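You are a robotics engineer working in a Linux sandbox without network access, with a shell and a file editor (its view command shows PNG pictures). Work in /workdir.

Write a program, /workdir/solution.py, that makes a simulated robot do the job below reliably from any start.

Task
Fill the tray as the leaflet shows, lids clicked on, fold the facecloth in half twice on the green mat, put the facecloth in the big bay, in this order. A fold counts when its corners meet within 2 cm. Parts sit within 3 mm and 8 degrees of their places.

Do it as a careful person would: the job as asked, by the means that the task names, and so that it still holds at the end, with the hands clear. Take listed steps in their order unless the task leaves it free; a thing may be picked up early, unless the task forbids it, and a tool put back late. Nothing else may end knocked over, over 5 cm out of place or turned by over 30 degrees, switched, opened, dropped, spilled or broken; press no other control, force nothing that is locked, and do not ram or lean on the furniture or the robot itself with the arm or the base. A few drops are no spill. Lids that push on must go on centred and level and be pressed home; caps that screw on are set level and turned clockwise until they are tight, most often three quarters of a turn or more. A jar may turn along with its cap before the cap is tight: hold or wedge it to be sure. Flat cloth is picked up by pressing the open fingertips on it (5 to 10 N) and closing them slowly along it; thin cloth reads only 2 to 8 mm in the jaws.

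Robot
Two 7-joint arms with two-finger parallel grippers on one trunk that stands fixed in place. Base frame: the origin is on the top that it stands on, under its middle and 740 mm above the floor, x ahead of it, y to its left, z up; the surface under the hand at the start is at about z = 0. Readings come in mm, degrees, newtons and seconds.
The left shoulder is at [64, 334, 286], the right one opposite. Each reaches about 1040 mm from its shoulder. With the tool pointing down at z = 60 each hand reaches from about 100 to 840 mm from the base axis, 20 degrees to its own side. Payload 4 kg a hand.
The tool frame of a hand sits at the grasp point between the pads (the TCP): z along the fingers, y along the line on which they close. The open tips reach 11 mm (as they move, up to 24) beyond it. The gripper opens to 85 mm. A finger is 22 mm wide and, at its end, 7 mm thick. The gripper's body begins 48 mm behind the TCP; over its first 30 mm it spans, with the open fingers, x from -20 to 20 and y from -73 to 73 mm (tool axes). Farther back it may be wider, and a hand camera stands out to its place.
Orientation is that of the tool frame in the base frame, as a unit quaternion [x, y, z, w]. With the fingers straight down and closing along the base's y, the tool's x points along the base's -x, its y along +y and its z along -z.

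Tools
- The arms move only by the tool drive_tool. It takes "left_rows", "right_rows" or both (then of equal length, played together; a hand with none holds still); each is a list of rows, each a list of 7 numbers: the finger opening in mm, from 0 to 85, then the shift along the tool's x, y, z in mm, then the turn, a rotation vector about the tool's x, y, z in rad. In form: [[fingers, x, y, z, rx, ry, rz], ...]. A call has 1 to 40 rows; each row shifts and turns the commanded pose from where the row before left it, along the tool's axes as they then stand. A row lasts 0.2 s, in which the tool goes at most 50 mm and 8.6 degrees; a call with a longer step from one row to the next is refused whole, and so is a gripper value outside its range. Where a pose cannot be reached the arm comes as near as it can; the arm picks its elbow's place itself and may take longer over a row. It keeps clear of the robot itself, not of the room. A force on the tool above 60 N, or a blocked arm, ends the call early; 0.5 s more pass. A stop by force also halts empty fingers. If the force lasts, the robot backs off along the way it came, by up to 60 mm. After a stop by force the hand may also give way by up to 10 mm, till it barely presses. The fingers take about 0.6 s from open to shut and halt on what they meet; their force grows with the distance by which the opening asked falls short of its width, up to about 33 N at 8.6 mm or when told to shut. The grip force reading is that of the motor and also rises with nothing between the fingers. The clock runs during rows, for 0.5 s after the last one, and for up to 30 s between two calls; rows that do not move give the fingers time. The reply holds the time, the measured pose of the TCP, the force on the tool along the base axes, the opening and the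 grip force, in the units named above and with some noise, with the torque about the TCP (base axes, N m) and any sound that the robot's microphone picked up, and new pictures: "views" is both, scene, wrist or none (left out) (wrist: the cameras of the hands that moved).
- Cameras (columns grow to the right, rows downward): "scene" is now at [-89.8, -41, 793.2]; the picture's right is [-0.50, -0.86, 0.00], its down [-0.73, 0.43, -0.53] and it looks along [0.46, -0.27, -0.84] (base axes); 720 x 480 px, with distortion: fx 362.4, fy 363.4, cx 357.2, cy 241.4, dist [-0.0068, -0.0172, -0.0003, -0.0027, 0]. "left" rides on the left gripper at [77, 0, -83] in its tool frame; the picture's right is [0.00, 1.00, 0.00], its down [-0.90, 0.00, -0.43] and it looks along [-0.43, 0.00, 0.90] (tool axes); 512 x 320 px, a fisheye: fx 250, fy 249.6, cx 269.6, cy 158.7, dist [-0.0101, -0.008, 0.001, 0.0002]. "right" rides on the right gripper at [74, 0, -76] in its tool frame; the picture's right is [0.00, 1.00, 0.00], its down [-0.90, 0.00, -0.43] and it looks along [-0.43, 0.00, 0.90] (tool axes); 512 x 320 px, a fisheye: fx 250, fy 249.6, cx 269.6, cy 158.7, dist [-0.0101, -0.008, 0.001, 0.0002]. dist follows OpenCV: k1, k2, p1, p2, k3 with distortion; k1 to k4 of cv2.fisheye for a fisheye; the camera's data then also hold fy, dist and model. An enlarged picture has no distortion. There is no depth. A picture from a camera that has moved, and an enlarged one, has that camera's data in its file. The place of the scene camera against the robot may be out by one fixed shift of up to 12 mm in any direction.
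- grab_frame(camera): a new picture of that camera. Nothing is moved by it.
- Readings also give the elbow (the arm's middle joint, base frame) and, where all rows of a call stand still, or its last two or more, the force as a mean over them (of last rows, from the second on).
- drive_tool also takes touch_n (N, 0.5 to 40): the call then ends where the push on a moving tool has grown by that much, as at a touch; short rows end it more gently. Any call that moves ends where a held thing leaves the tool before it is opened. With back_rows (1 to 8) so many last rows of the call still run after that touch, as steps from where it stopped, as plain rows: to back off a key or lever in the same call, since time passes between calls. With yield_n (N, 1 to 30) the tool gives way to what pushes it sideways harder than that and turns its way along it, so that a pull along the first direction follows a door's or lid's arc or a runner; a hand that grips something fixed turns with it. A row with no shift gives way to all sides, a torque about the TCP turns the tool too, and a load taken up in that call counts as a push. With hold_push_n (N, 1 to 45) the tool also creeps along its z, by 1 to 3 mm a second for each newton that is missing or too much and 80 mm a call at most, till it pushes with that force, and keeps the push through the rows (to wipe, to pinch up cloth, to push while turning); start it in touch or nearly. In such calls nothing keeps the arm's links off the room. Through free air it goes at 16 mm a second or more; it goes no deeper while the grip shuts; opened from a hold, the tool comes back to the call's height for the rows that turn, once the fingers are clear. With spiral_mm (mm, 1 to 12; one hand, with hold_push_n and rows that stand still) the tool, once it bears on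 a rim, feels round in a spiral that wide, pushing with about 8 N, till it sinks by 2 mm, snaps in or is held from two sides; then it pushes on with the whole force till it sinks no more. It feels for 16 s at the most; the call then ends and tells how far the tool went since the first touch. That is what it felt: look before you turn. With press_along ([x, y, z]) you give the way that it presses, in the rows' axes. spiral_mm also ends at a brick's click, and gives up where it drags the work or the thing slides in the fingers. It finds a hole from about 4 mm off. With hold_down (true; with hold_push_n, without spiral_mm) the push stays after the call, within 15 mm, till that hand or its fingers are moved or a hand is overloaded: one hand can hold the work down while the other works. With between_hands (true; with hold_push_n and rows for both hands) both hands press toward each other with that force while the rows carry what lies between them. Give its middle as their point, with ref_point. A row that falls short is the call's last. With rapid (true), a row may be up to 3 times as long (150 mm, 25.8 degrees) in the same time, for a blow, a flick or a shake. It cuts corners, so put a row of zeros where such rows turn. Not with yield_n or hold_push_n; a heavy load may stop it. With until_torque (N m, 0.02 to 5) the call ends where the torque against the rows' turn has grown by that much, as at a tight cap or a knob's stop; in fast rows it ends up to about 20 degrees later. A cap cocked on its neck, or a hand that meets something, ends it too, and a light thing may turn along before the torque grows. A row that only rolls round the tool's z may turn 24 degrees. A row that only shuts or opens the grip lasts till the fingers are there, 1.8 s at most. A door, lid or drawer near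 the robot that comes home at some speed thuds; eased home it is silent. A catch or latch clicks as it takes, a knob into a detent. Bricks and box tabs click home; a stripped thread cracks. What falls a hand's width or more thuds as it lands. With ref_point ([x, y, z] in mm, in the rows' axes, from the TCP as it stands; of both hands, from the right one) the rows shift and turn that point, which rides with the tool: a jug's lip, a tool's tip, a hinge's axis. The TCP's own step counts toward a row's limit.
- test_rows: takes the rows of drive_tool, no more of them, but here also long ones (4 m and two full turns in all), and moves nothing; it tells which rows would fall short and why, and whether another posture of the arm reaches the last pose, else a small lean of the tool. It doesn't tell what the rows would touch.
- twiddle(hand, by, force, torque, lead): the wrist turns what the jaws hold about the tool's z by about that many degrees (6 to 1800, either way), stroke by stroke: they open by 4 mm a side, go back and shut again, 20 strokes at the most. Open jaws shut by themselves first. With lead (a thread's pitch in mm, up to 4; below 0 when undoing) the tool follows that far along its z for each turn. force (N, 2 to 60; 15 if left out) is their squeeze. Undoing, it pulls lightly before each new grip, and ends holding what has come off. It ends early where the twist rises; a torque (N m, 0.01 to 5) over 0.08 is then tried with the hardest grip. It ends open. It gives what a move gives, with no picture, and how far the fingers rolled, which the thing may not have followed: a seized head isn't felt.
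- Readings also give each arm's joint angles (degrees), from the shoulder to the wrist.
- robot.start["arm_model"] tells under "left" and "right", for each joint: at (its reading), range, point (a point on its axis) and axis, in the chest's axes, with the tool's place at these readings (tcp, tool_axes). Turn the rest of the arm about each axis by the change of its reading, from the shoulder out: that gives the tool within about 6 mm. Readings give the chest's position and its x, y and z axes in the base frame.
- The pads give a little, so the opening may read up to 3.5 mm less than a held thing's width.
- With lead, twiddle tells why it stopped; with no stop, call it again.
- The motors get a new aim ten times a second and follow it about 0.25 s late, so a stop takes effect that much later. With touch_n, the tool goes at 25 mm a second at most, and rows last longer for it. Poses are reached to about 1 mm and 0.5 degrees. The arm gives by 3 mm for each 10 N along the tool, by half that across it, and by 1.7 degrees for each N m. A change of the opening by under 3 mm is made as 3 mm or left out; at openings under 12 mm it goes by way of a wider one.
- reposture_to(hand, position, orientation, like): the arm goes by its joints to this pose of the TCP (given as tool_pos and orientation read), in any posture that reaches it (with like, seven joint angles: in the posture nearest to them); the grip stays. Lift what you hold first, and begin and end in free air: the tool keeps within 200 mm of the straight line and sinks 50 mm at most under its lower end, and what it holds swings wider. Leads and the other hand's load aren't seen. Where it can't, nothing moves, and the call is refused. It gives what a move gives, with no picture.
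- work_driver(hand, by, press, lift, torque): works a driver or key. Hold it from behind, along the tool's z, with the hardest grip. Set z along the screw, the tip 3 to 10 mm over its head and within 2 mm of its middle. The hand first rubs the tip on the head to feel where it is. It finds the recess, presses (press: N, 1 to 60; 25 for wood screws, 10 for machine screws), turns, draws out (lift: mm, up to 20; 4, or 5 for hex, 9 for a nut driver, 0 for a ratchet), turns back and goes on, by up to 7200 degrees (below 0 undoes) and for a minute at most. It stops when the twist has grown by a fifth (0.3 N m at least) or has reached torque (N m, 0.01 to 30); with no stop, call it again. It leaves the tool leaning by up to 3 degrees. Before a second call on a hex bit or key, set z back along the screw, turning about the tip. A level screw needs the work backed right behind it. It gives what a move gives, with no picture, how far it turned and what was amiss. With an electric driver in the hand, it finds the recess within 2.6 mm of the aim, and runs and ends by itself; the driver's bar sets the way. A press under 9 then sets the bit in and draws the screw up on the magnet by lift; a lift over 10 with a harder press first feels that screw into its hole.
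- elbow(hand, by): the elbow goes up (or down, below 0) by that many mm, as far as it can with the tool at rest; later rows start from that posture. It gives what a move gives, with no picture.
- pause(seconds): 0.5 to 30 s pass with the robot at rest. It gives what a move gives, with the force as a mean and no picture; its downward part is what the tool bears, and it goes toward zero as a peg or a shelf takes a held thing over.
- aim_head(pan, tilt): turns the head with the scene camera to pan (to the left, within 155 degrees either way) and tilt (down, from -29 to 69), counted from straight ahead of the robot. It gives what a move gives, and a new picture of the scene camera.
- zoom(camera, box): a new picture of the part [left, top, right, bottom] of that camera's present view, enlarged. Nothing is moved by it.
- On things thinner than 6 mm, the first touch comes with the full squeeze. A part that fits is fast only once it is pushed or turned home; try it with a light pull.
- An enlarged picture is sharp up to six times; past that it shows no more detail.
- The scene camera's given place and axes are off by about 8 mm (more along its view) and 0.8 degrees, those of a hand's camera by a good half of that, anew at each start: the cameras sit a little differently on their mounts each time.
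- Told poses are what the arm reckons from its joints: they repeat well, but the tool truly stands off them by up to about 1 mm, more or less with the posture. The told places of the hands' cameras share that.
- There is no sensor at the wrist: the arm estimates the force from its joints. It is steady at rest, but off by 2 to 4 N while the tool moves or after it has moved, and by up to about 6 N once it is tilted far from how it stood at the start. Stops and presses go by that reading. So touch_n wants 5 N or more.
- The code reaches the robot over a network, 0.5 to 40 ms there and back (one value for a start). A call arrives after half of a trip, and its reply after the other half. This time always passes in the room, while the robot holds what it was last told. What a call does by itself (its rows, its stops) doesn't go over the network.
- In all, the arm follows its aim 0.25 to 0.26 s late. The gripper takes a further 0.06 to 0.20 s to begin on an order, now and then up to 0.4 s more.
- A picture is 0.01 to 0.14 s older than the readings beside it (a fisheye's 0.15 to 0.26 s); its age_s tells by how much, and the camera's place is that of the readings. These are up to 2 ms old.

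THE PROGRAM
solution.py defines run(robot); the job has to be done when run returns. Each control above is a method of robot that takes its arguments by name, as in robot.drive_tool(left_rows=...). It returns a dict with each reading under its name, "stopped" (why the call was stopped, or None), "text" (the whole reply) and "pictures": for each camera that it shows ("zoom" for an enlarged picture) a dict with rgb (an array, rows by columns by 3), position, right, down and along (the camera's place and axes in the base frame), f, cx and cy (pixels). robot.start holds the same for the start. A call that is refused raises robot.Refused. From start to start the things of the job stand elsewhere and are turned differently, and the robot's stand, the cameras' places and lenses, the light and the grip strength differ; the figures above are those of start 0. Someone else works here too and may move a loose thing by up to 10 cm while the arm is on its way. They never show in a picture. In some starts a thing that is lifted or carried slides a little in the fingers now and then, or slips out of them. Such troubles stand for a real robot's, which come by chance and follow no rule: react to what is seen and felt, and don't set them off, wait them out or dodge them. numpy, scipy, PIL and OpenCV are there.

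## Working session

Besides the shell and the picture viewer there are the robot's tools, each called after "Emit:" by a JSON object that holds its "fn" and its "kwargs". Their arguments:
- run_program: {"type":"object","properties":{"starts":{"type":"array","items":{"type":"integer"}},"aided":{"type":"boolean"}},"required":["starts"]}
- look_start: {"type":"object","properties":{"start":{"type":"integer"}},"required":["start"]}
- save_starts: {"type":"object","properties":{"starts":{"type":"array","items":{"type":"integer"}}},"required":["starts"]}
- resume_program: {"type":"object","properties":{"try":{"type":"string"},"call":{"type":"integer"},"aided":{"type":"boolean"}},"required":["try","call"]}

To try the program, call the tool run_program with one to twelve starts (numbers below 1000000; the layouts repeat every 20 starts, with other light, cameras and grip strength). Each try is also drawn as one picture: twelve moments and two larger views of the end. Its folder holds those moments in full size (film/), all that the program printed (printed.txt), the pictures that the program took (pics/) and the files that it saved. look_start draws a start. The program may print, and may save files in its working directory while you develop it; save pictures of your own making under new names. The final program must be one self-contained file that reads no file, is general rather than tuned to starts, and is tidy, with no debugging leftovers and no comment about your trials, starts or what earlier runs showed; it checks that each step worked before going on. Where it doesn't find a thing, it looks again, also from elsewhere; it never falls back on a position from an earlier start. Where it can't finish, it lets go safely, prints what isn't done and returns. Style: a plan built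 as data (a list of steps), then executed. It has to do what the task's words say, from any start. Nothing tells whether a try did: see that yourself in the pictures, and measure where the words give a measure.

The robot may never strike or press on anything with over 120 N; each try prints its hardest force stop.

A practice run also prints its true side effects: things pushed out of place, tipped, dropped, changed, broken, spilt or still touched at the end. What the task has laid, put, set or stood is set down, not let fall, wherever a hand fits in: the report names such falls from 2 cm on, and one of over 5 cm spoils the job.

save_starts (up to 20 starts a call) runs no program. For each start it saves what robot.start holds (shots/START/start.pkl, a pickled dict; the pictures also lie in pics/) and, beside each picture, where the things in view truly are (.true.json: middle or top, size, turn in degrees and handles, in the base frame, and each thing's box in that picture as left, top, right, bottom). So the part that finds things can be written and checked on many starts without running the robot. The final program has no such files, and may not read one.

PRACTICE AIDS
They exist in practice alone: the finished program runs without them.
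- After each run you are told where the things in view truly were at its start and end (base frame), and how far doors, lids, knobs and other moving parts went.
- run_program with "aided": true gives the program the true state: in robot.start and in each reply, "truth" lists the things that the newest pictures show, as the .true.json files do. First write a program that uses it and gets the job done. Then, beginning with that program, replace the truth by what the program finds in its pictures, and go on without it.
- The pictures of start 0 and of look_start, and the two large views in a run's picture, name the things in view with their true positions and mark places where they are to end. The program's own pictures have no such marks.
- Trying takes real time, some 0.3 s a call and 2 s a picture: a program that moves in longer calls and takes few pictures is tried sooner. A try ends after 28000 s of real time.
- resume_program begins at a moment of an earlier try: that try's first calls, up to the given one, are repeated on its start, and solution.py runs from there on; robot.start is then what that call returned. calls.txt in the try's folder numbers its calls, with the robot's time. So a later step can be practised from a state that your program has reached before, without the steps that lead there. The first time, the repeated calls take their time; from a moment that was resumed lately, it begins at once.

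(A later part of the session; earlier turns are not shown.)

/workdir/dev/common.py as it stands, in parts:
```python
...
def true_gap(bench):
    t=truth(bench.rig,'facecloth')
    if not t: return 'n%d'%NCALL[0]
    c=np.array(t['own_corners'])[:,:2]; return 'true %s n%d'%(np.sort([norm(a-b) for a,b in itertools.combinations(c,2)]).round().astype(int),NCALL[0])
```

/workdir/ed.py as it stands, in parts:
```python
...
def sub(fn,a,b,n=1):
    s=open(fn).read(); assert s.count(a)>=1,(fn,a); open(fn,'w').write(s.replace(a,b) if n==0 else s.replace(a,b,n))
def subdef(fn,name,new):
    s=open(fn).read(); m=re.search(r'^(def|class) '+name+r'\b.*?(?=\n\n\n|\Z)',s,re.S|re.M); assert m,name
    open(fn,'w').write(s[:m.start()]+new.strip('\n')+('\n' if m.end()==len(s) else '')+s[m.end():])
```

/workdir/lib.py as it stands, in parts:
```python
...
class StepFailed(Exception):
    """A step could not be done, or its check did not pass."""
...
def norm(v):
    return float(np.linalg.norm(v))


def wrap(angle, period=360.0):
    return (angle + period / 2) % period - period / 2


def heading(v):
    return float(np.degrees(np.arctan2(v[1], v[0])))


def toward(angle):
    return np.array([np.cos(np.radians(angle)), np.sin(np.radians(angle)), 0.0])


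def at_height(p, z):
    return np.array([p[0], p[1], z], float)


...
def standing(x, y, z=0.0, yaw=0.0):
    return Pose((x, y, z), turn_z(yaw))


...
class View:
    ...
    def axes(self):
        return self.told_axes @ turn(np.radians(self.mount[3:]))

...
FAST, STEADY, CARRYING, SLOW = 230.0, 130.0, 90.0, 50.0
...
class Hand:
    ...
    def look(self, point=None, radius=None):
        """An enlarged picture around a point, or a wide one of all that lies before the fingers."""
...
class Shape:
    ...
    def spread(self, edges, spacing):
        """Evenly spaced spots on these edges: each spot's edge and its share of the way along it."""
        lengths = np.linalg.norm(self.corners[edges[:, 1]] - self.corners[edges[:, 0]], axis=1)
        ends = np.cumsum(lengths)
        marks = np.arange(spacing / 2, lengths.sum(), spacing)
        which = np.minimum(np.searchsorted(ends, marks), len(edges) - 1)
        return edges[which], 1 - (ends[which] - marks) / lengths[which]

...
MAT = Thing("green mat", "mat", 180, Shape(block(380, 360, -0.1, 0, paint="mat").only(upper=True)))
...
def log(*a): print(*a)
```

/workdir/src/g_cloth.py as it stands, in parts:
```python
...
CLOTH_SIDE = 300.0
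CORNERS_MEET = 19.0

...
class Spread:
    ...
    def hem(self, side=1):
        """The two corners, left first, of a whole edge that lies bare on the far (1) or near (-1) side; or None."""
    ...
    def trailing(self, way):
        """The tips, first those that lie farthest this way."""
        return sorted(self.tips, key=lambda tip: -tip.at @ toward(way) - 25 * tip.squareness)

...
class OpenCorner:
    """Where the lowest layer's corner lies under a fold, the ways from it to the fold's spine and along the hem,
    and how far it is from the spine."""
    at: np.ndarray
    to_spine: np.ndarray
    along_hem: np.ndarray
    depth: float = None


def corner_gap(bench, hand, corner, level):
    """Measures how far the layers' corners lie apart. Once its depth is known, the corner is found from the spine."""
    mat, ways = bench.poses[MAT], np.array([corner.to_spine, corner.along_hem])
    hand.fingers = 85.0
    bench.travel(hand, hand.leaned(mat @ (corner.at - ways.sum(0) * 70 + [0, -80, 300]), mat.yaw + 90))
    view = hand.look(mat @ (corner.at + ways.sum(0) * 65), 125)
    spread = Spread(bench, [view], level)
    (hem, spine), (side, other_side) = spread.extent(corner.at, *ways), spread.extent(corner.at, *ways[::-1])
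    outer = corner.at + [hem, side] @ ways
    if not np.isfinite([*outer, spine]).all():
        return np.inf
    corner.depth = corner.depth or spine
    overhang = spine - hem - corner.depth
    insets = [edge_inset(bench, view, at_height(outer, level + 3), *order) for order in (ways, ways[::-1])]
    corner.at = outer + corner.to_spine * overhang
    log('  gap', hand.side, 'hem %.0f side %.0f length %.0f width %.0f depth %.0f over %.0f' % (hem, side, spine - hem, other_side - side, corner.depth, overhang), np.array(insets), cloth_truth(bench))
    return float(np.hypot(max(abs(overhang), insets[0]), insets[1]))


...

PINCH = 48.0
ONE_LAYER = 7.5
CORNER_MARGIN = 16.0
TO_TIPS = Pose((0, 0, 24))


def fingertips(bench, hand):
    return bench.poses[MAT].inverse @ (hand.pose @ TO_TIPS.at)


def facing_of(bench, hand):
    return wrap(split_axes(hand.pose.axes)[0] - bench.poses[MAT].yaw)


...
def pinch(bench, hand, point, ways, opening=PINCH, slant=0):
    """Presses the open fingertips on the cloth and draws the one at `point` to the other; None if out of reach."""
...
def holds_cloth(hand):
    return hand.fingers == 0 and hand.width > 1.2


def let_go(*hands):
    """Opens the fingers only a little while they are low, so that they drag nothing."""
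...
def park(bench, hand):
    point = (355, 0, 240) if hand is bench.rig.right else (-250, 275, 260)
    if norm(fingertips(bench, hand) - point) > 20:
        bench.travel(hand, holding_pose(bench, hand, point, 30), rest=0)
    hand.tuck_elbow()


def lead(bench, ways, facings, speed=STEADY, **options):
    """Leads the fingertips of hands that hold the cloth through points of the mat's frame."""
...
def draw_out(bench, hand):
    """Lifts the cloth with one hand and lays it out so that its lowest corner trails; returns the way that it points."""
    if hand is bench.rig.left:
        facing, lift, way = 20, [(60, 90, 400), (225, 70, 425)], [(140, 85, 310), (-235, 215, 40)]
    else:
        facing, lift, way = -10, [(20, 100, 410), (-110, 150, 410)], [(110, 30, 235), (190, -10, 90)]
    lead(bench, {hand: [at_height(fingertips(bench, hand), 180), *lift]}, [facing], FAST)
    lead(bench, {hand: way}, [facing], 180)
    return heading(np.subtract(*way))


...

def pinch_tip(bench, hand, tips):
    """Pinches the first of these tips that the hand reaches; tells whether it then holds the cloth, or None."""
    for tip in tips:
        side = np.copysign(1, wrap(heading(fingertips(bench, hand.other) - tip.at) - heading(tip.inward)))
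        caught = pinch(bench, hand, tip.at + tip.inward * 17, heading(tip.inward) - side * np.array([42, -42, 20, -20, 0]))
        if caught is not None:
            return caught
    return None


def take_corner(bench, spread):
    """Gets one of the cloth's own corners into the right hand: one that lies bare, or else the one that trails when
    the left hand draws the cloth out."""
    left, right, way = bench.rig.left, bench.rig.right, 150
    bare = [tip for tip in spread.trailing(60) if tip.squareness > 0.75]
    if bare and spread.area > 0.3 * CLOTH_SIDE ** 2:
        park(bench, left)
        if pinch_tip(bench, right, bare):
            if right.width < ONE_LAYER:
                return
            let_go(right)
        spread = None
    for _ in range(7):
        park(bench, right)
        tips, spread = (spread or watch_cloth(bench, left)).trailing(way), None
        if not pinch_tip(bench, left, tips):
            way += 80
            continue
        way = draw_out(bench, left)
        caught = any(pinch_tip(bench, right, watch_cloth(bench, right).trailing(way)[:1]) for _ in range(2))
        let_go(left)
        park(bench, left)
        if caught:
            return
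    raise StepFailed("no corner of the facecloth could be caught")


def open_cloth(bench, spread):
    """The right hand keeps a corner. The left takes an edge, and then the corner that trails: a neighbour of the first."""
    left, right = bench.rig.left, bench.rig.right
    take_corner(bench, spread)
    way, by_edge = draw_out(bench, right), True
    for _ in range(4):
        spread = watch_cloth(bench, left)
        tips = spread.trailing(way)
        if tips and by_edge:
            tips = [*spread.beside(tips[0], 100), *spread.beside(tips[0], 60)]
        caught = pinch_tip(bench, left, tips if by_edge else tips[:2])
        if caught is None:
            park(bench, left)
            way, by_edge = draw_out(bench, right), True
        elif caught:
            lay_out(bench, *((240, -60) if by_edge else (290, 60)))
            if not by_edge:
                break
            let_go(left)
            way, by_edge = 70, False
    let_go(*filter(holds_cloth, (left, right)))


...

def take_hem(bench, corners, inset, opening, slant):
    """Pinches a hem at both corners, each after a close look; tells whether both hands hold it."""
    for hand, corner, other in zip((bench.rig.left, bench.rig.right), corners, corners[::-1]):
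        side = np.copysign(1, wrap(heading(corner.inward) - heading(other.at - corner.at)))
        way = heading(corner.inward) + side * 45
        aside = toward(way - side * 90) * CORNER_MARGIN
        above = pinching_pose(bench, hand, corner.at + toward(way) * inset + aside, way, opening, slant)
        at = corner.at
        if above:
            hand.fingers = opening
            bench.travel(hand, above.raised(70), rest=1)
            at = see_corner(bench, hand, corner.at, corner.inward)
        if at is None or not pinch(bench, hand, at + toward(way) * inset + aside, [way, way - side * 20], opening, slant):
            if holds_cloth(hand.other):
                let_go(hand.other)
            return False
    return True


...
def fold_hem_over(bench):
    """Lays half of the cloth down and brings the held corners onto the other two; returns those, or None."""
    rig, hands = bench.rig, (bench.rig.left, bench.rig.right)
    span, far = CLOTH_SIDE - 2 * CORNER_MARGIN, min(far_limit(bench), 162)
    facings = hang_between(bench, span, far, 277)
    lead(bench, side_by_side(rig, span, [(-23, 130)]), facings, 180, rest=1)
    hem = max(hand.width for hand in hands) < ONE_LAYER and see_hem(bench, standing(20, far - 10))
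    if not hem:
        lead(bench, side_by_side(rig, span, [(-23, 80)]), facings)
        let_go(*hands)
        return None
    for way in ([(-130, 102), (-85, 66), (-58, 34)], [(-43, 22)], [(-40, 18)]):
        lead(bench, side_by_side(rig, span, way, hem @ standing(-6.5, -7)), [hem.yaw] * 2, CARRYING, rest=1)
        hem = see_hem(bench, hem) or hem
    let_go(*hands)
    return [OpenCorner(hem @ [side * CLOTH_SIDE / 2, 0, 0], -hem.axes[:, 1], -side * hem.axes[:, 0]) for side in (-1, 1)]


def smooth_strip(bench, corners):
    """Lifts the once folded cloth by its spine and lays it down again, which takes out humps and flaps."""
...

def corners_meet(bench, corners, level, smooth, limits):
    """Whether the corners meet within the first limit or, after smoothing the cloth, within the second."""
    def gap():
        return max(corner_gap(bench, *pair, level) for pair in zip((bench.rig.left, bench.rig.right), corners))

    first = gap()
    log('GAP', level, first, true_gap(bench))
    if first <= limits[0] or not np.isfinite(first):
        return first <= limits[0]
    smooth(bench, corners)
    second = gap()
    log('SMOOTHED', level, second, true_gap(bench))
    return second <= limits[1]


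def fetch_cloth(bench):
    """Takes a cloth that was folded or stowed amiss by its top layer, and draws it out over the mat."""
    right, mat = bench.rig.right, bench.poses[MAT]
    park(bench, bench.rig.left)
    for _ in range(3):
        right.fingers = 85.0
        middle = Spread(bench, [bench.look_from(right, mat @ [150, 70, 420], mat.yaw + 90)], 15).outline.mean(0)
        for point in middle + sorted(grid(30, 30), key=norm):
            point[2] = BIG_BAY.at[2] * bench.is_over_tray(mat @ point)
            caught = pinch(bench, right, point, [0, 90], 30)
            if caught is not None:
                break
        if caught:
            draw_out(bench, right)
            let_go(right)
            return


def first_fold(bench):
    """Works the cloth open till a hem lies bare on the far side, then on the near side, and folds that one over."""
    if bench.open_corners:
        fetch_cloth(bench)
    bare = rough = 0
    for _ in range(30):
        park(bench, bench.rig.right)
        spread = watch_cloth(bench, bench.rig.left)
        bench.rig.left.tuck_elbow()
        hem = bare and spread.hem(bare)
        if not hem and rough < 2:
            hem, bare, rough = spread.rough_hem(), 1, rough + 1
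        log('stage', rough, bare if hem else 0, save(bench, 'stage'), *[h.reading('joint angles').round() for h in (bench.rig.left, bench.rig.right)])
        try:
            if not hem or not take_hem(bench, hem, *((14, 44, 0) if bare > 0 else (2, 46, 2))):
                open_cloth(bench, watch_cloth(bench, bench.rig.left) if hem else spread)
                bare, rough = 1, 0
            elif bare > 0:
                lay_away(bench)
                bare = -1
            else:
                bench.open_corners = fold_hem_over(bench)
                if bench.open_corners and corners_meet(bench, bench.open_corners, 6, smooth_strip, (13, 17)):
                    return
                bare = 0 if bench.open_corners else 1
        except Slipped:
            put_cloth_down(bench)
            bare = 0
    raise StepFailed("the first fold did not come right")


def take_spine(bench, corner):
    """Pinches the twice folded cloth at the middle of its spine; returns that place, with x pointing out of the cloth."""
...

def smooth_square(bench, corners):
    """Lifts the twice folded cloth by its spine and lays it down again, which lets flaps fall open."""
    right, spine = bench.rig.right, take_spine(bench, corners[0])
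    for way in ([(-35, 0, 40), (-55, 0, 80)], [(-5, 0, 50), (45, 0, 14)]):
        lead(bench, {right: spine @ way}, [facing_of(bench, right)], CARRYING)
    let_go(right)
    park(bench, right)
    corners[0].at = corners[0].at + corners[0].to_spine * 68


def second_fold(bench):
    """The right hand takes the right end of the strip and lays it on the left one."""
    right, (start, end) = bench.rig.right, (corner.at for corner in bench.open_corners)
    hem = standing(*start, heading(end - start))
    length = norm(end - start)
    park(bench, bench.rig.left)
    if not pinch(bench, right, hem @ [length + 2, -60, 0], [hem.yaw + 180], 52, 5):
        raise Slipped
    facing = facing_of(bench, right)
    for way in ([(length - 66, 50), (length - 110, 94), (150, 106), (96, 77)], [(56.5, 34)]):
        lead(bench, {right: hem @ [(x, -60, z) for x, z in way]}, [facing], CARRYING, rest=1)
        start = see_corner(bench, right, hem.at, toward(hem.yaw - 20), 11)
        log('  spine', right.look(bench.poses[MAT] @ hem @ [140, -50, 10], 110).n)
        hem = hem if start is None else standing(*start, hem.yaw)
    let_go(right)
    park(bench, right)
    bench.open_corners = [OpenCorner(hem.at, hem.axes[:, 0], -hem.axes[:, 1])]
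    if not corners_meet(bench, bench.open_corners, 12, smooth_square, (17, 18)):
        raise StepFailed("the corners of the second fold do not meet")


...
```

```bash
cd /workdir; cat ed.py; cp -r src src_bak_034; cat > a.py <<'EOF'
from ed import *
F='src/g_cloth.py'
subdef(F,'take_hem','''def take_hem(bench, corners, inset, opening, slant):
    """Pinches a hem at both corners; tells whether both hands hold it."""
    for hand, corner, other in zip((bench.rig.left, bench.rig.right), corners, corners[::-1]):
        side = np.copysign(1, wrap(heading(corner.inward) - heading(other.at - corner.at)))
        way = heading(corner.inward) + side * 45
        point = corner.at + toward(way) * inset + toward(way - side * 90) * CORNER_MARGIN
        if not pinch(bench, hand, point, [way, way - side * 20], opening, slant):
            if holds_cloth(hand.other):
                let_go(hand.other)
            return False
    return True
''')
sub(F,'(2, 46, 2)','(-0.5, 46, 2)')
sub(F,'[at_height(fingertips(bench, hand), 180), *lift]','[np.maximum(fingertips(bench, hand), [-200, 40, 180]), *lift]')
sub(F,'def pinch_tip(bench, hand, tips):','def pinch_tip(bench, hand, tips, opening=PINCH):')
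sub(F,'''        caught = pinch(bench, hand, tip.at + tip.inward * 17, heading(tip.inward) - side * np.array([42, -42, 20, -20, 0]))
''','''        ways = heading(tip.inward) - side * np.array([42, -42, 20, -20, 0])
        caught = pinch(bench, hand, tip.at + tip.inward * 17, ways, opening)
''')
sub(F,'if not pinch_tip(bench, left, tips):','if not pinch_tip(bench, left, tips, SMALL_PINCH):')
sub(F,'PINCH = 48.0\n','PINCH, SMALL_PINCH = 48.0, 30.0\n')
sub(F,'point, [0, 90], 30)','point, [0, 90], SMALL_PINCH)')
sub(F,'''        tips = spread.trailing(way)
        if tips and by_edge:
''','''        tips = spread.trailing(way)
        if by_edge and spread.area < 0.295 * CLOTH_SIDE ** 2:
            break
        if tips and by_edge:
''')
# measuring
sub(F,'CORNERS_MEET = 19.0','CORNERS_MEET = 17.0')
sub(F,'''    """Where the lowest layer's corner lies under a fold, the ways from it to the fold's spine and along the hem,
    and how far it is from the spine."""
    at: np.ndarray
    to_spine: np.ndarray
    along_hem: np.ndarray
    depth: float = None
''','''    """Where the lowest layer's corner lies under a fold, the ways from it to the fold's spine and along the hem, and
    how far it is from the spine; how far other layers stick out over it, and their scatter along those two ways."""
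    at: np.ndarray
    to_spine: np.ndarray
    along_hem: np.ndarray
    depth: float = None
    overhang: float = 0.0
    scatter: tuple = (np.inf, np.inf)
''')
sub(F,'''    overhang = spine - hem - corner.depth
''','''    corner.overhang = spine - hem - corner.depth
''')
sub(F,'''    corner.at = outer + corner.to_spine * overhang
''','''    widening = other_side - side - CLOTH_SIDE / 2 - 3 if len(bench.open_corners) == 1 else 0
    corner.at = outer + corner.to_spine * corner.overhang
    corner.scatter = max(abs(corner.overhang), insets[0]), max(insets[1], widening)
''')
sub(F,"corner.depth, overhang)","corner.depth, corner.overhang)")
sub(F,'    return float(np.hypot(max(abs(overhang), insets[0]), insets[1]))','    return norm(corner.scatter)')
subdef(F,'corners_meet','''def strip_is_neat(bench):
    """Whether the corners of the first fold meet, if need be after taking out a hump or a flap."""
    for may_smooth in (True, False):
        gap = max(corner_gap(bench, *pair, 6) for pair in zip((bench.rig.left, bench.rig.right), bench.open_corners))
        log('GAP', 6, gap, true_gap(bench))
        if gap < CORNERS_MEET and all(corner.scatter[0] < 12 for corner in bench.open_corners):
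            return True
        if not may_smooth or gap == np.inf:
            return False
        smooth_strip(bench, bench.open_corners)
''')
sub(F,'corners_meet(bench, bench.open_corners, 6, smooth_strip, (13, 17))','strip_is_neat(bench)')
subdef(F,'smooth_square','''def smooth_square(bench, corner, lift):
    """Lifts the twice folded cloth by its spine and draws it along: flaps fall open, and the upper layers fall back."""
    right, spine = bench.rig.right, take_spine(bench, corner)
    for way in ([(-35, 0, 30), (-25 - 0.4 * lift, 0, lift)], [(20, 0, 42), (45, 0, 14)]):
        lead(bench, {right: spine @ way}, [facing_of(bench, right)], CARRYING)
    let_go(right)
    park(bench, right)
    corner.at = corner.at + corner.to_spine * 68
''')
sub(F,'''        log('  spine', right.look(bench.poses[MAT] @ hem @ [140, -50, 10], 110).n)
''','')
sub(F,'[(56.5, 34)]','[(53, 34)]')
sub(F,'''    bench.open_corners = [OpenCorner(hem.at, hem.axes[:, 0], -hem.axes[:, 1])]
    if not corners_meet(bench, bench.open_corners, 12, smooth_square, (17, 18)):
        raise StepFailed("the corners of the second fold do not meet")
''','''    corner = OpenCorner(hem @ [SHEAR, 0, 0], hem.axes[:, 0], -hem.axes[:, 1])
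    bench.open_corners = [corner]
    for may_smooth in (True, True, False):
        gap = corner_gap(bench, bench.rig.left, corner, 12)
        log('GAP', 12, gap, true_gap(bench))
        if gap < CORNERS_MEET:
            return
        has_flap = corner.scatter[0] > 32
        if not may_smooth or gap == np.inf or not (has_flap or corner.overhang > 12):
            raise StepFailed("the corners of the second fold do not meet")
        smooth_square(bench, corner, 80 if has_flap else 36)
''')
sub(F,'standing(-6.5, -7)','standing(-SHEAR, -7)')
sub(F,'CORNER_MARGIN = 16.0\n','CORNER_MARGIN = 16.0\nSHEAR = 7.0     # The first fold is laid this far aside, since the second one shifts the layers the other way.\n')
sub(F,'''    for _ in range(30):
        park(bench, bench.rig.right)''','''    while bench.rig.readings["t"] < PATIENCE:
        park(bench, bench.rig.right)''')
sub(F,'TO_TIPS = ','PATIENCE = 3600.0\nTO_TIPS = ')
EOF
python3 a.py; cat src/f_parts.py
```

```text
import re
def sub(fn,a,b,n=1):
    s=open(fn).read(); assert s.count(a)>=1,(fn,a); open(fn,'w').write(s.replace(a,b) if n==0 else s.replace(a,b,n))
def subdef(fn,name,new):
    s=open(fn).read(); m=re.search(r'^(def|class) '+name+r'\b.*?(?=\n\n\n|\Z)',s,re.S|re.M); assert m,name
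    open(fn,'w').write(s[:m.start()]+new.strip('\n')+('\n' if m.end()==len(s) else '')+s[m.end():])


# ---------------------------------------------------------------- putting parts in their places

@dataclass(frozen=True)
class Seat:
    """Where a part belongs on another thing, how far it slides in, and whether it clicks home.
    It may be let go up to `fall` above its place, and may be felt to bear up to `leeway` above it."""
    part: Thing
    base: Thing
    place: Pose
    depth: float
    clicks: bool = False
    fall: float = 0.0
    leeway: float = 2.0

    def goals(self, bench):
        return self.part.alike(bench.poses[self.base] @ self.place)

    def has_part(self, bench):
        """Whether the part was last seen about here, and turned about this way."""
        pairs, middle = itertools.product(self.part.alike(bench.poses[self.part]), self.goals(bench)), self.part.shape.middle
        return any(norm(pose @ middle - goal @ middle) < 15 and pose.angle_to(goal) < 20 for pose, goal in pairs)


@dataclass(frozen=True)
class Stopover(Seat):
    """A place where a part is set down to be gripped anew: it rests like this on one of the spots, turned by a yaw."""
    rest: Pose = Pose()
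    yaws: range = range(0, 360, 30)
    spots: tuple = ((0, 0),)

    def goals(self, bench):
        place = bench.poses[TRAY] @ self.place
        return [place @ standing(*spot, 0, yaw) @ self.rest for spot in self.spots for yaw in self.yaws]


def in_big_bay(part, axes=UPRIGHT, yaws=range(0, 360, 30), spots=((0, 0), (-40, -40), (30, 30))):
    return Stopover(part, TRAY, BIG_BAY, 12, fall=4, leeway=7, rest=part.resting(axes), yaws=yaws, spots=spots)


def stopovers(seat, pose):
    """Where a part at this pose may be set down on its way, each with a cost. It is stood in the big bay, or first
    laid there. A fallen comb is stood on end in its slot, and then tipped over in it."""
    part, spin = seat.part, 90 - heading(pose.axes[2])
    on_side = ON_SIDE @ turn_z(spin if part.girths else spin - wrap(spin, 180))
    lying = in_big_bay(part, on_side, range(60, 121, 15), ((30, 30),))
    if part is not COMB:
        return [(in_big_bay(part), 50 - pose.tilt), *[(lying, 100)] * (pose.tilt > 45)]
    rests = (part.resting(turn([0, np.pi / 4, 0])), 30), (part.resting(ON_END), 40)
    return [(Stopover(part, TRAY, seat.place, seat.depth, leeway=4, rest=rest, yaws=range(0, 360, 180)), cost)
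            for rest, cost in rests] + [(lying, 200)]


def opened(grip, spare):
    return min(85.0, max(13.0, grip.width + 2 * spare))


def slant_strain(tool):
    slant = 180 - tool.tilt
    return 0.4 * slant + slant ** 2 / 150 if slant < 72 and abs(tool.axes[2, 1]) < 0.65 else np.inf


def strain(bench, hand, tool, opening, part, room, way=UP):
    """How awkward a pose of the hand is, coming from this way; infinite where it is out of reach or hits something."""
    if hand.slack(tool.raised(15)) < 5 or hand.gap_to_other(tool, limit=60) < 60:
        return np.inf
    gaps = []
    for distance in (0, 6, 25, 50):
        gaps.append(bench.hand_gap(hand, tool.shifted(way * distance), opening, [part], room if distance else 1))
        if gaps[-1] < -0.5:
            return np.inf
    tightness = 40 * (1 - min(gaps[1:]) / room) ** 2 + 20 * max(0.6 - min(gaps), 0)
    return slant_strain(tool) + tightness + max(abs(hand.roll(tool)) - 60, 0) * 0.05


def release_height(bench, hand, tool, opening, seat):
    """How far above its place the part must be let go for the fingers to have room."""
    return next((h for h in np.arange(0, seat.fall, 0.5)
                 if bench.hand_gap(hand, tool.raised(h), opening, [seat.part], 2) > 1.3), seat.fall)


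def plan_putting(bench, hand, seat, grip, held, best=np.inf):
    """The strain and the hand's pose for seating a part that it holds in this way; the pose is None if there is none."""
    choice, opening = None, opened(grip, 2.5)
    for tool in sorted((goal @ held.inverse for goal in seat.goals(bench)), key=lambda pose: abs(hand.roll(pose))):
        if slant_strain(tool) + 1 < best and hand.slack(tool.raised(15)) >= 5:
            tool = tool.raised(release_height(bench, hand, tool, opening, seat))
            cost = strain(bench, hand, tool, opening, seat.part, 6)
            if cost < best:
                best, choice = cost, tool
    return best, choice


@dataclass
class Taking:
    """How to take a part: the grip, its pose on the part, the hand's pose, its opening and the way that it comes from."""
    grip: Grip
    grasp: Pose
    tool: Pose
    opening: float
    way: np.ndarray


def plan_taking(bench, hand, part, grip, grasp, best=np.inf):
    """The strain and the way to take a part with this grasp, or None; where it is tight, the hand may lean or rise."""
    choice = None
    for square in (pose @ grasp for pose in part.alike(bench.poses[part])):
        tips = square @ Pose((0, 0, tip_reach(grip.width) - 6))
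        way = unit(UP - square.axes[:, 1] * square.axes[2, 1])
        for lean in (0, 3, -3, 6, -6, 9, -9, 12, -12) if part.period else (0,):
            leaning = tips @ Pose(axes=turn([np.radians(lean), 0, 0])) @ tips.inverse @ square
            for spare, rise, cost in ((6, 0, 0), (2.5, 0, 14), (2, 3, 25)):
                tool, opening = leaning.shifted(way * rise), opened(grip, spare + abs(lean) * 0.1)
                cost += 2.5 * abs(lean) + 0.03 * abs(hand.roll(tool) - hand.roll(hand.pose))
                if cost + slant_strain(tool) < best and rise <= grip.rise:
                    cost += strain(bench, hand, tool, opening, part, 10, way)
                    if cost < best:
                        best, choice = cost, Taking(grip, grasp, tool, opening, way)
    return best, choice


def plan_grasp(bench, hand, seat, best=np.inf):
    """The strain and the way to take a part that suits taking and seating it best, or None."""
    part, pose, options, choice = seat.part, bench.poses[seat.part], [], None
    ends, flips = (part.alike(pose), seat.goals(bench)[:2]), {False, bool(part.period)}
    for (rank, grip), flipped, pitch in itertools.product(enumerate(part.grips_at(pose)), flips, range(-140, 141, 4)):
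        grasp = grip.pose(pitch, flipped)
        slants = [min(slant_strain(end @ grasp) for end in poses) for poses in ends]
        options.append((6 * rank + sum(slants), 6 * rank, slants[0], grip, grasp))
    for least, cost, least_taking, grip, grasp in sorted(options, key=lambda option: option[0]):
        if 1.1 * least < best:
            putting, tool = plan_putting(bench, hand, seat, grip, grasp.inverse, best - cost - least_taking)
            if tool:
                effort, taking = plan_taking(bench, hand, part, grip, grasp, best - cost - putting)
                if taking:
                    best, choice = cost + putting + effort, taking
    return best, choice


def choose_target(bench, hand, seat):
    """The part's seat, or a stopover where no grasp suits both ends of the way; None if it cannot be gripped at all."""
    best, choice = np.inf, None
    for target, detour in [(seat, 0), *stopovers(seat, bench.poses[seat.part])]:
        if detour < best and (target is seat or not target.has_part(bench)):
            cost, taking = plan_grasp(bench, hand, target, best - detour)
            log('  plan', round(detour), taking and '%.0f slant %.0f pitch %.0f w %.0f' % (cost, 180 - taking.tool.tilt, 180 - taking.grasp.tilt, taking.grip.width))
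            if taking:
                best, choice = cost + detour, target
    return choice


def drag_free(bench, hand, part):
    """Draws a part that lies too tight for the fingers toward open ground, with the shut fingertips pressed on it."""
    pose, shape = bench.poses[part], part.shape
    shifts = np.array([shift for shift in (grid(15, 15) if part.girths else grid(90, 15)) if shift.any()])

    def crowding(margin, share=1.0, above=0):
        relief = Relief(bench.others(part, MAT), margin)
        return (relief.lift(pose @ shape.crust + share * shifts[:, None]) - above).clip(0, 20)

    costs = (sum(crowding(margin) for margin in (6, 14, 24)) + crowding(80, above=65)
             + sum(5 * crowding(0, share, 3) for share in (0.3, 0.6, 1)) + 0.1 * np.linalg.norm(shifts, axis=1))
    lengthwise = shape.size * (shape.size == shape.size.max())
    spots = pose @ (shape.middle + np.array([[0], [0.25], [-0.25]]) * lengthwise) + UP * shape.size.min() / 2
    tools = [Grip(spot, across, 0, corner=11).pose(pitch)
             for pitch in (0, 15, -15, 30, -30) for spot in spots for across in range(0, 360, 20)]
    tools = [tool for tool in tools if strain(bench, hand, tool, 0, part, 6) < 45]
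    for shift, tool in itertools.product(shifts[np.argsort(costs)[:4]], tools):
        if all(strain(bench, hand, tool.shifted(shift * share), 0, part, 6) < 60 for share in (1, 0.6, 0.3)):
            hand.fingers = 0.0
            bench.travel(hand, tool.raised(25))
            hand.move(tool.raised(-10), speed=SLOW, touch_n=5)
            log('  NUDGE', shift, hand.pose.at - tool.at, hand.force)
            hand.press_down(7, 3)
            hand.shift(shift, speed=SLOW / 2, hold_push_n=7, press_along=(-UP @ tool.axes).tolist())
            hand.shift(UP * 60, speed=STEADY)
            break
    find_fallen(bench, part, spots[0])


def measure(bench, views, thing, reach, play=ON_TABLE, screens=(), needed=SEEN):
    """Refines a thing's noted pose in close views; tells whether it is still there."""
    pose, screens = bench.poses[thing], [*screens, *bench.others(thing)]
    starts = [pose @ standing(0, 0, 0, yaw) for yaw in ((0, -4, 4) if thing.period and reach > 3 else (0,))]
    poses = [refine(views, thing.shape, start, reach, play, screens, Pose(pose.at)) for start in starts]
    scores = [match(views[-1:], thing, found, screens=screens)[0] for found in poses]
    log('  measure', thing.name, max(scores), off(poses[np.argmax(scores)], pose), terr(bench.rig, thing, poses[np.argmax(scores)]))
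    if max(scores) < needed:
        return False
    bench.note(thing, poses[np.argmax(scores)])
    return True


def close_look(hand, thing, pose, spare=12):
    return hand.look(pose @ thing.shape.middle, thing.shape.radius + spare)


def both_look(rig, thing, pose, spare):
    return [close_look(hand, thing, pose, spare) for hand in (rig.left, rig.right)]


def pose_in_hand(bench, views, part, held):
    """Measures how the part sits in the fingers, starting from how it sat before."""
    tool, screens = views[-1].tool, bench.others()
    pads, expected = tool @ Pose((0, 0, tip_reach(views[-1].opening) - 6)), tool @ held
    slides = grid(16, 2)[:, [0, 2, 1]] @ pads.axes.T
    swung = [pads @ Pose(axes=turn([0, np.radians(a), 0])) @ pads.inverse @ expected for a in range(-30, 31, 3)]
    scores = np.array([match(views, part, pose, slides, 1.5, screens) for pose in swung])
    which, slide = np.unravel_index(scores.argmax(), scores.shape)
    poses = [refine(views, part.shape, pose, 2, (3, 1, 3, 2, 3, 2), screens, pads)
             for pose in (expected, swung[which].shifted(slides[slide]))]
    kept, slid = (match(views, part, pose, tolerance=0.5, screens=screens)[0] for pose in poses)
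    log('  in hand', views[-1].opening, kept, slid, off(pads.inverse @ poses[int(slid > kept + 0.02)], pads.inverse @ expected), terr(bench.rig, part, poses[int(slid > kept + 0.02)]))
    return tool.inverse @ poses[int(slid > kept + 0.02)] if max(kept, slid) > 0.35 else held


def check_hold(hand, grip):
    if hand.width < max(0.8, grip.width - 8.5):
        raise Slipped


def top_of(part, pose):
    return (pose @ part.shape.corners)[:, 2].max()


def take(bench, hand, seat):
    """Grips the part; returns the grip and the part's pose in the hand, or None if that has to be tried anew."""
    part, pose = seat.part, bench.poses[seat.part]
    in_holder = bench.carriers.get(part) is HOLDER
    mark = HOLDER if part is COMB and in_holder else part
    play = LOOSE if (in_holder and part is BRUSH) or np.abs(pose.axes[2]).max() < 0.99999 else ON_TABLE
    needed = SEEN if in_holder or (pose.tilt < 1 and part not in bench.carriers) else GLIMPSED
    views = []
    for clearance, spare, reach in ((70, 38, 6), (32, 0, 1.5)):
        taking = plan_grasp(bench, hand, seat)[1]
        if taking is None:
            return None
        hand.fingers = min(taking.opening + spare, 85.0)
        rise = max(top_of(part, pose) + clearance - taking.tool.at[2], clearance)
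        bench.travel(hand, hand.drawn_in(taking.tool.shifted(taking.way * rise)))
        if keep_track(bench, hand.look()):
            return None
        views.append(close_look(hand, mark, bench.poses[mark]))
        relative = bench.poses[part].inverse @ taking.tool.at
        if not measure(bench, views, mark, reach, play, needed=needed):
            find_again(bench, HOLDER if in_holder else part)
            return None
    above, tool, grip = hand.pose, Pose(bench.poses[part] @ relative, taking.tool.axes), taking.grip
    hand.move(tool, speed=SLOW, touch_n=8)
    if norm(hand.pose.at - tool.at) < 3:
        hand.settle_at(tool, 0.5)
        hand.set_fingers(max(0.0, grip.width - 12), rows=4, rest=2)
        log('  gripped', hand.width, hand.force)
        if max(0.8, grip.width - 8.5) < hand.width < grip.width + 5:
            del bench.poses[part]
            bench.carriers.pop(part, None)
            return grip, taking.grasp.inverse
        hand.set_fingers(taking.opening)
    log('  MISSED', hand.pose.at - tool.at, hand.width)
    hand.move(above, speed=STEADY)
    if needed == GLIMPSED:
        find_again(bench, part)
    return None


def track_tray(bench, screens=()):
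    """Measures the tray, which is loose, with both cameras; tells whether it is about where it was."""
    rig, last = bench.rig, bench.poses[TRAY]
    views = [hand.look(last @ [0, -100, 20], 125) for hand in (rig.right, rig.left)]
    hidden_by = [*screens, *bench.others(TRAY)]
    turned = [last @ standing(0, -100) @ standing(0, 0, 0, yaw) @ standing(0, 100) for yaw in (0, -2, 2)]
    scores = np.array([match(views, TRAY, pose, grid(12, 1), 1.2, hidden_by) for pose in turned])
    which, slide = np.unravel_index(scores.argmax(), scores.shape)
    bench.note(TRAY, turned[which].shifted(grid(12, 1)[slide]))
    found = measure(bench, views, TRAY, 1.5, screens=screens)
    log('  tray', scores.max(), off(bench.poses[TRAY], last))
    if found and norm(bench.poses[TRAY].at - last.at) < 4:
        return True
    if not bench.spot([rig.left.look(last.at, 300), rig.right.look()], TRAY, last.at, 130):
        raise StepFailed("the tray was not found again")
    return False


def slide_in(hand, seat, tool, fall, feel_round):
    """Lowers the part into its seat by feel; tells whether it went all the way."""
    def short():
        return hand.pose.at[2] - tool.at[2] - fall > seat.leeway

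    clicks = hand.rig.clicks
    hand.settle_at(tool.raised(seat.depth + 5), 0.3)
    for force in (7, 9, 12):
        reply = hand.move(tool.raised(fall or -0.4 * force), speed=SLOW, touch_n=force)
        log('  down', bool(reply["stopped"]), fall, hand.pose.at - tool.at, hand.force, hand.rig.clicks - clicks)
        if not short():
            break
    if short() and feel_round:
        hand.press_down(10, 3, spiral_mm=2)
        log('  SPIRAL', hand.pose.at - tool.at, hand.force)
    for force in (14, 27):
        if seat.clicks and hand.rig.clicks == clicks and not short():
            hand.move(tool.raised(-0.4 * force), speed=SLOW, touch_n=force)
            log('  press', hand.pose.at - tool.at, hand.force, hand.rig.clicks - clicks)
    return not short()


def put(bench, hand, seat, grip, held):
    """Carries the held part to its seat, or to the big bay if the seat does not suit, and lets it go there."""
    part = seat.part
    for attempt in range(8):
        check_hold(hand, grip)
        tool = plan_putting(bench, hand, seat, grip, held)[1] if attempt != 5 else None
        for axes in (UPRIGHT, (hand.pose @ held).axes):
            if tool is None:
                seat = in_big_bay(part, axes)
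                tool = plan_putting(bench, hand, seat, grip, held)[1]
        if tool is None:
            break
        bench.travel(hand, tool.raised(seat.depth + 12), (part, held), CARRYING)
        check_hold(hand, grip)
        views = both_look(bench.rig, part, hand.pose.raised(-10) @ held, 25)
        held = pose_in_hand(bench, views, part, held)
        load = [(part.shape, hand.pose @ held)]
        if not track_tray(bench, load) or (
                seat.base is not TRAY and not measure(bench, views[::-1], seat.base, 1.5, IN_SEAT, load, GLIMPSED)):
            continue
        aimed = min((goal @ held.inverse for goal in seat.goals(bench)),
                    key=lambda pose: tool.angle_to(pose) + 99 * (norm(pose.at - tool.at) > 28))
        if aimed.angle_to(tool) > 12 or plan_putting(bench, hand, seat, grip, held)[1] is None:
            continue
        if slide_in(hand, seat, aimed, release_height(bench, hand, aimed, opened(grip, 2.5), seat), attempt > 1):
            check_hold(hand, grip)
            bench.poses[part], bench.carriers[part] = aimed @ held, TRAY
            hand.set_fingers(opened(grip, 2.5), rows=2)
            hand.shift(UP * (top_of(part, aimed @ held) - aimed.at[2] + 39), speed=STEADY)
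            return
        hand.move(aimed.raised(seat.depth + 12), speed=SLOW)
    raise StepFailed(f"the {part.name} could not be set down")


def is_seated(bench, hand, seat):
    """Looks whether the part sits in its place."""
    part = seat.part
    if not seat.has_part(bench):
        return False
    hand.shift(UP * 45, fingers=60, rest=2)
    if not measure(bench, both_look(bench.rig, part, bench.poses[part], 15), part, 2.5, LOOSE, needed=GLIMPSED):
        return False
    pose = bench.poses[part]
    goal = min(seat.goals(bench), key=pose.angle_to)
    log('  seated', off(pose, goal))
    return norm(pose @ part.shape.middle - goal @ part.shape.middle) < 3 and (
        pose.angle_to(goal) if part.period else pose.tilt) < 6


def put_in_place(bench, seat):
    """Seats a part. A lid counts as home when it has clicked; any other part when the pictures show it in place."""
    rig, hand, part = bench.rig, bench.rig.right, seat.part
    if part not in bench.poses:
        find_fallen(bench, part, hand.pose.at)
    for _ in range(12):
        log(part.name, NCALL[0], bench.rig.readings['t'])
        target = choose_target(bench, hand, seat)
        if target is None:
            drag_free(bench, hand, part)
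            continue
        taken = take(bench, hand, target)
        if taken:
            clicks = rig.clicks
            try:
                put(bench, hand, target, *taken)
            except Slipped:
                log('  SLIPPED', NCALL[0], bench.poses[TRAY].inverse @ hand.pose.at, truth(bench.rig, part.name))
                hand.shift(UP * 60, speed=CARRYING, fingers=opened(taken[0], 2.5))
                find_fallen(bench, part, hand.pose.at)
                continue
            if not seat.has_part(bench):
                find_fallen(bench, part, bench.poses[part].at)
            elif is_seated(bench, hand, seat) or (seat.clicks and rig.clicks > clicks):
                return
    raise StepFailed(f"the {part.name} does not sit in its place")


def check_tray(bench):
    """Looks down on the tray: where it stands now, and whether all that was seated in it is still there."""
    hand, tray = bench.rig.right, bench.poses[TRAY]
    hand.fingers = 85.0
    views = [bench.look_from(hand, tray @ [x, y, LOOKOUT_HEIGHT], tray.yaw + facing)
             for x, y, facing in ((20, -90, -50), (40, 0, 40))]
    if not bench.spot(views, TRAY, tray.at, 130, turned_ways(TRAY, Pose(), tray.yaw - 25, tray.yaw + 25)):
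        raise StepFailed("the tray was not found again")
    for seat in SEATS:
        log('  check', seat.part.name, *[match([v], seat.part, bench.poses[seat.part], grid(4, 2), 2, bench.others(seat.part, TRAY)).max() for v in views])
        if all(has_left(bench, view, seat.part) for view in views):
            raise StepFailed(f"the {seat.part.name} has left its place")


SEATS = [
    Seat(CASE, TRAY, standing(-48, -120, 8), 7),
    Seat(SOAP, CASE, standing(0, 0, 4), 15, fall=9),
    Seat(LID, CASE, standing(0, 0, 10), 17, clicks=True, leeway=6),
    Seat(COMB, TRAY, standing(-44, -57, 8), 12),
    Seat(BRUSH, TRAY, standing(72, -66, 8), 26),
    Seat(BRUSH_CAP, BRUSH, standing(0, 0, 60), 59, clicks=True, leeway=6),
    Seat(TUBE, TRAY, standing(72, -132, 8), 14),
    Seat(BALM, TRAY, standing(30, -100, 8), 12),
    Seat(BALM_CAP, BALM, standing(0, 0, 34), 18, clicks=True, leeway=6),
]
```

```bash
cd /workdir; cat runs/032_start134/log.txt | cut -c1-160 | head -40; cat src/d_fit.py | sed -n 1,215p
```

```text
STEP find the tray 0 0.0 0.18 None None
spot tray 0.66 0.52 0.44 0.42 0.42 TRUE[1.3 -4.5 -0.] yaw 0 tilt 0/0
spot tray 0.65 0.52 0.43 0.40 0.35 TRUE[4.3 -3.6 -0.] yaw -2 tilt 0/0
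mount [-1.6 0.4 -4.6 -0.3 0. 0.] 0.67 [399.2 -485.3 -0.] -45.22 [0.1 10.7 553.3]
STEP find the leaflet 14 31.0 97.22 None None
spot wash set leaflet 0.43 0.40 0.39 0.32 0.32 TRUE[-5.3 -9. -1.] yaw -1 tilt 0/0
STEP find the parts 18 44.6 134.61 None None
spot brush holder 0.65 0.59 0.34 0.29 0.32 TRUE[0.3 -2.1 -0.] yaw -0 tilt 0/0
spot soap case 0.81 0.81 0.55 0.49 0.46 TRUE[0. -1.5 -0.5] yaw 0 tilt 0/0
spot soap case lid 0.79 0.49 0.50 0.42 0.37 TRUE[-0.5 -1.2 -0.1] yaw 0 tilt 0/0
spot toothbrush cap 0.60 0.20 TRUE[-1.2 0.3 -0.2] yaw 0 tilt 0/0
spot toothpaste tube 0.67 0.67 0.55 0.49 TRUE[-0.2 -0.8 0.] yaw 6 tilt 0/0
spot balm stick 0.61 0.38 TRUE[-1.7 -1.3 0.] yaw 0 tilt 0/0
spot balm cap 0.51 0.40 TRUE[-0.6 -0.6 -0.3] yaw 0 tilt 0/0
spot soap bar 0.42 0.40 0.34 0.39 0.34 TRUE[131.4 326.7 -0.3] yaw -29 tilt 0/0
spot soap bar 0.35 0.29 0.31 0.35 0.30 TRUE[298.3 121. -0.4] yaw 55 tilt 0/0
spot soap bar 0.34 0.35 0.39 0.36 0.33 TRUE[109.9 340.6 -0.4] yaw -30 tilt 0/0
FAILED not found: soap bar
STEP find the parts 43 180.0 585.17 None None
spot soap bar 0.41 0.39 0.34 0.35 0.37 TRUE[142.7 315.4 -0.3] yaw -30 tilt 0/0
spot soap bar 0.34 0.35 0.33 0.32 0.33 TRUE[245.5 53.8 -0.4] yaw 20 tilt 0/0
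spot soap bar 0.40 0.37 0.37 0.35 0.35 TRUE[41.8 410.5 -0.3] yaw -31 tilt 0/0
FAILED not found: soap bar
END 294.3 842.13


# ---------------------------------------------------------------- fitting shapes to pictures

PLAIN = 0.024


@per_view
def gradients(view):
    logs = np.log(cv2.GaussianBlur(view.rgb.astype(np.float32), (0, 0), 1.2) + 30)
    grey = logs.mean(2, keepdims=True)
    image = 0.6 * grey + 1.5 * (logs - grey)
    return [cv2.Sobel(image, cv2.CV_32F, *order, scale=1 / 8) for order in ((1, 0), (0, 1))]


def edge_evidence(over, beside):
    """From 0 to 1, given how steeply the picture changes across a line and along it."""
    strength = np.maximum(over - 1.2 * beside - 0.003, 0)
    return strength / (strength + 0.02)


@per_view
def edge_maps(view, blur):
    """For eight directions of an edge, the evidence for one within about `blur` pixels."""
    gx, gy = gradients(view)
    steep = [np.linalg.norm(gx * float(np.cos(a)) + gy * float(np.sin(a)), axis=-1) for a in np.arange(8) * np.pi / 8]
    widened = (cv2.dilate(edge_evidence(steep[k - 4], steep[k]), disc(blur // 2)) for k in range(8))
    return np.array([cv2.GaussianBlur(image, (0, 0), blur / 2) for image in widened], np.float16)


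def silhouette(view, shape, pose, grow=0):
    mask = np.zeros(view.rgb.shape[:2], np.uint8)
    for solid in shape.solids:
        corners = pose @ solid.corners
        corners = corners[(corners - view.eye) @ view.axes[:, 2] > 3]
        if len(corners) > 2:
            cv2.fillConvexPoly(mask, cv2.convexHull(np.clip(view.project(corners), -2e4, 2e4).astype(np.int32)), 1)
    return cv2.dilate(mask, np.ones((2 * grow + 1,) * 2)) > 0


@per_view
def open_pixels(view):
    """Where the camera's own fingers are not in the way."""
    clear = ~silhouette(view, gripper_shape(round(view.opening)), view.tool, 3)
    clear[[0, -1]] = clear[:, [0, -1]] = False
    return clear


def tally(view, maps, points, layers=0):
    """For each row of points, the mean of the maps where the view shows them and the share that it shows."""
    pixels = np.clip(view.project(points) + 0.5, 0, np.array(view.rgb.shape[1::-1]) - 1).astype(int)
    seen = open_pixels(view)[pixels[..., 1], pixels[..., 0]]
    return np.array([(maps[layers, pixels[..., 1], pixels[..., 0]] * seen).mean(-1, float), seen.mean(-1)])


def unscreened(view, points, screens):
    seen = np.ones(len(points), bool)
    for shape, pose in (*screens, *view.other_hand):
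        seen &= ~shape.hides(pose.inverse @ points, pose.inverse @ view.eye, skin=0.3)
    seen[0] = True
    return seen


def match(views, thing, pose, slides=np.zeros((1, 3)), tolerance=0.8, screens=()):
    """From 0 to 1, how well edges and colours show the thing at this pose, for each of the slides."""
    shape, totals = thing.shape, np.zeros((3, 2, len(slides)))
    for view in views:
        middle = pose @ shape.middle
        if not view.frames(view.project(middle + slides), -100).any():
            continue
        eye = pose.inverse @ (view.eye - slides.mean(0))
        points, directions = shape.outline(eye, max(shape.radius / 25, tolerance * 2))
        along = view.project(pose @ (points + directions)) - view.project(pose @ points)
        bins = np.rint(np.arctan2(along[:, 1], along[:, 0]) * 8 / np.pi).astype(int) % 8
        blur = int(np.clip(1.5 ** round(np.log(tolerance * view.f / norm(middle - view.eye)) / np.log(1.5)), 2, 25))
        seen = unscreened(view, pose @ points, screens)
        totals[0] += tally(view, edge_maps(view, blur), pose @ points[seen] + slides[:, None], bins[seen])
        inside, paints, beside = shape.patches(eye, 15 if len(slides) > 1 else 31)
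        seen = unscreened(view, pose @ inside, screens)
        for paint in set(paints[seen]):
            chosen = seen & (paints == paint)
            totals[1] += (tally(view, paint_map(view, paint)[None], pose @ inside[chosen] + slides[:, None])
                          * chosen.sum() / seen.sum())
        totals[2] += tally(view, paint_map(view, thing.paint)[None], pose @ beside + slides[:, None])
    edges, colour, spill = totals[:, 0] / (totals[:, 1] + 0.1)
    return np.sqrt(edges * colour * (1 - 0.6 * spill))


@functools.cache
def grid(reach, step):
    steps = np.arange(-(reach // step), reach // step + 1) * step
    return np.array([(x, y, 0.0) for x in steps for y in steps])


def search_step(thing):
    return float(np.clip(thing.shape.radius / 13, 2.5, 9))


def turned_ways(thing, rest, first, last):
    """A way to rest, turned from one heading to another in steps fine enough for a search."""
    step = np.degrees(1.8 * search_step(thing) / thing.shape.radius)
    return [standing(0, 0, 0, yaw) @ rest for yaw in np.arange(first, last + 0.1, step)]


def search(views, thing, middle, reach, ways):
    """Likely poses of a thing that rests in one of these ways within `reach` of a point, the best first."""
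    step = search_step(thing)
    tile = min(max(60, thing.shape.radius), reach)
    marks = np.array([s.corners.mean(0) for s in thing.shape.solids if s.paint == thing.paint]) * [0.3, 0.3, 1]
    found = []
    for corner, way in itertools.product(grid(reach + 0.9 * tile, 2 * tile), ways):
        pose, slides = way.shifted(middle + corner), grid(tile, step)
        colour, seen = sum(tally(v, paint_map(v, thing.paint)[None], pose @ marks + slides[:, None]) for v in views)
        slides = slides[colour / (seen + 0.3) > 0.2]
        if len(slides):
            scores = match(views, thing, pose, slides, step)
            found.append((scores.max(), pose.shifted(slides[scores.argmax()])))
    distinct = []
    for _, pose in sorted(found, key=lambda entry: -entry[0]):
        if all(norm(pose.at - other.at) > 4 * step or pose.angle_to(other) > 40 for other in distinct):
            distinct.append(pose)
            yield pose


def paint_spots(views, thing, middle, reach, known):
    """Points above the table where all views show a patch of the thing's paint, apart from the known things."""
    ground = grid(reach, 4)
    points = at_height(middle, 0) + ground + np.arange(2, 70, 4)[:, None, None] * UP
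    colour, seen = sum(tally(view, paint_map(view, thing.paint)[None], points[..., None, :]) for view in views)
    votes = (colour / (seen + 0.5)) ** 3
    for shape, pose in known:
        votes[votes > 0.05] *= shape.distance(pose.inverse @ points[votes > 0.05]) > 3
    side = round(np.sqrt(len(ground)))
    near, around = (ndimage.gaussian_filter(votes.reshape(-1, side, side), np.array([0.5, k, k]) * thing.shape.radius / 14,
                                            mode=("constant", "nearest", "nearest")) for k in (1, 2))
    votes = near - 1.3 * around
    peaks = np.flatnonzero((votes == ndimage.maximum_filter(votes, 13)) & (votes > 0.15 * votes.max()))
    return points.reshape(-1, 3)[peaks[np.argsort(-votes.ravel()[peaks])]]


def climb(views, thing, pose, tolerances, screens=()):
    """Turns and shifts a pose in all ways, in ever finer steps, while the pictures agree better; returns score and pose."""
    cube = np.array(list(itertools.product((0, -0.5, 0.5, -1, 1), repeat=3)))
    for tolerance in tolerances:
        for _ in range(6):
            middle = pose @ thing.shape.middle
            steps = np.diag([1.2 * tolerance / max(np.delete(thing.shape.size, k)) * 2 for k in range(3)]).clip(0, 0.5)
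            turned = [pose.axes @ turn(step) for step in (np.zeros(3), *steps, *-steps)]
            poses = [Pose(middle - axes @ thing.shape.middle, axes) for axes in turned]
            scores = np.array([match(views, thing, way, cube * tolerance, tolerance, screens) for way in poses])
            which, slide = np.unravel_index(scores.argmax(), scores.shape)
            pose = poses[which].shifted(cube[slide] * tolerance)
            if which == 0:
                break
    return scores.max(), pose


def search_tumbled(views, thing, spot):
    """Likely poses, turned any way, of a thing whose paint shows about this spot."""
    painted = np.mean([solid.corners.mean(0) for solid in thing.shape.solids if solid.paint == thing.paint], 0)
    step = thing.shape.radius / 8
    slides = np.array(list(itertools.product(range(-2, 3), repeat=3))) * step
    found = []
    for axes in Rotation.random(400 if thing.period == 180 else 200, 0).as_matrix():
        pose = Pose(spot - axes @ painted, axes)
        scores = match(views, thing, pose, slides, step)
        found.append((scores.max(), pose.shifted(slides[scores.argmax()])))
    return [climb(views, thing, pose, (step, step / 2)) for _, pose in sorted(found, key=lambda entry: -entry[0])[:5]]


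def busyness(views, thing, pose, screens):
    """How much the pictures vary where the thing's teeth or mouth would be."""
    values = []
    for view in views:
        points = pose @ thing.detail[~thing.shape.hides(thing.detail, pose.inverse @ view.eye)]
        if len(points):
            pixels = view.project(points[unscreened(view, points, screens)])
            if min(cv2.minAreaRect(np.float32(pixels))[1]) > 0.25 * view.f * min(thing.shape.size) / norm(view.eye - pose.at):
                values += list(np.linalg.norm(np.hstack([sample(g, pixels) for g in gradients(view)]), axis=1))
    return float(np.mean(values)) if len(values) > 60 else PLAIN


def right_way_up(views, thing, pose, screens):
    """Tells a thing's ends apart: by its teeth or mouth if it has them, or else by how well the pictures agree."""
    ways = [pose, pose @ Pose(UP * thing.shape.size[2], ON_SIDE @ ON_SIDE)]
    if thing.detail is not None:
        log('  busy', *['%.4f' % busyness(views, thing, way, screens) for way in ways])
        return max(ways, key=lambda way: busyness(views, thing, way, screens))
    if not thing.girths:
        return min(ways, key=lambda way: way.tilt)
    spun = [way @ standing(0, 0, 0, yaw) for way in ways for yaw in np.arange(0, thing.period or 1, 11.25)]
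    return max(spun, key=lambda way: match(views, thing, way, screens=screens)[0])


def levelled(thing, pose):
    """The pose set level on the table or on the tray's floor, if it nearly stands so on a flat side."""
    side = np.abs(pose.axes[2]).argmax()
    normal = pose.axes[:, side] * np.sign(pose.axes[2, side])
    rest = thing.resting(turn(np.cross(normal, UP)) @ pose.axes)
    shift = pose @ thing.shape.middle - rest @ thing.shape.middle
    floor = min((0, BIG_BAY.at[2]), key=lambda level: abs(level - shift[2]))
    is_level = (side == 2 or not thing.girths) and normal[2] > (0.998 if side == 2 else 0.99) and abs(shift[2] - floor) < 3
    return rest.shifted(at_height(shift, floor)) if is_level else pose


class EdgeScan:
    """How strong an edge the picture shows across each of a shape's edge points, `reach` mm to either side."""

    def __init__(self, view, points, directions, reach):
        inside = view.frames(view.project(points), 4)
        self.view, self.inside, self.points = view, inside, points[inside]
        self.pixels = view.project(self.points)
        along = unit(view.project(self.points + directions[inside] * 0.1) - self.pixels)
        self.across = along[:, ::-1] * [-1, 1]
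        self.scale = view.f / norm(points.mean(0) - view.eye)
```

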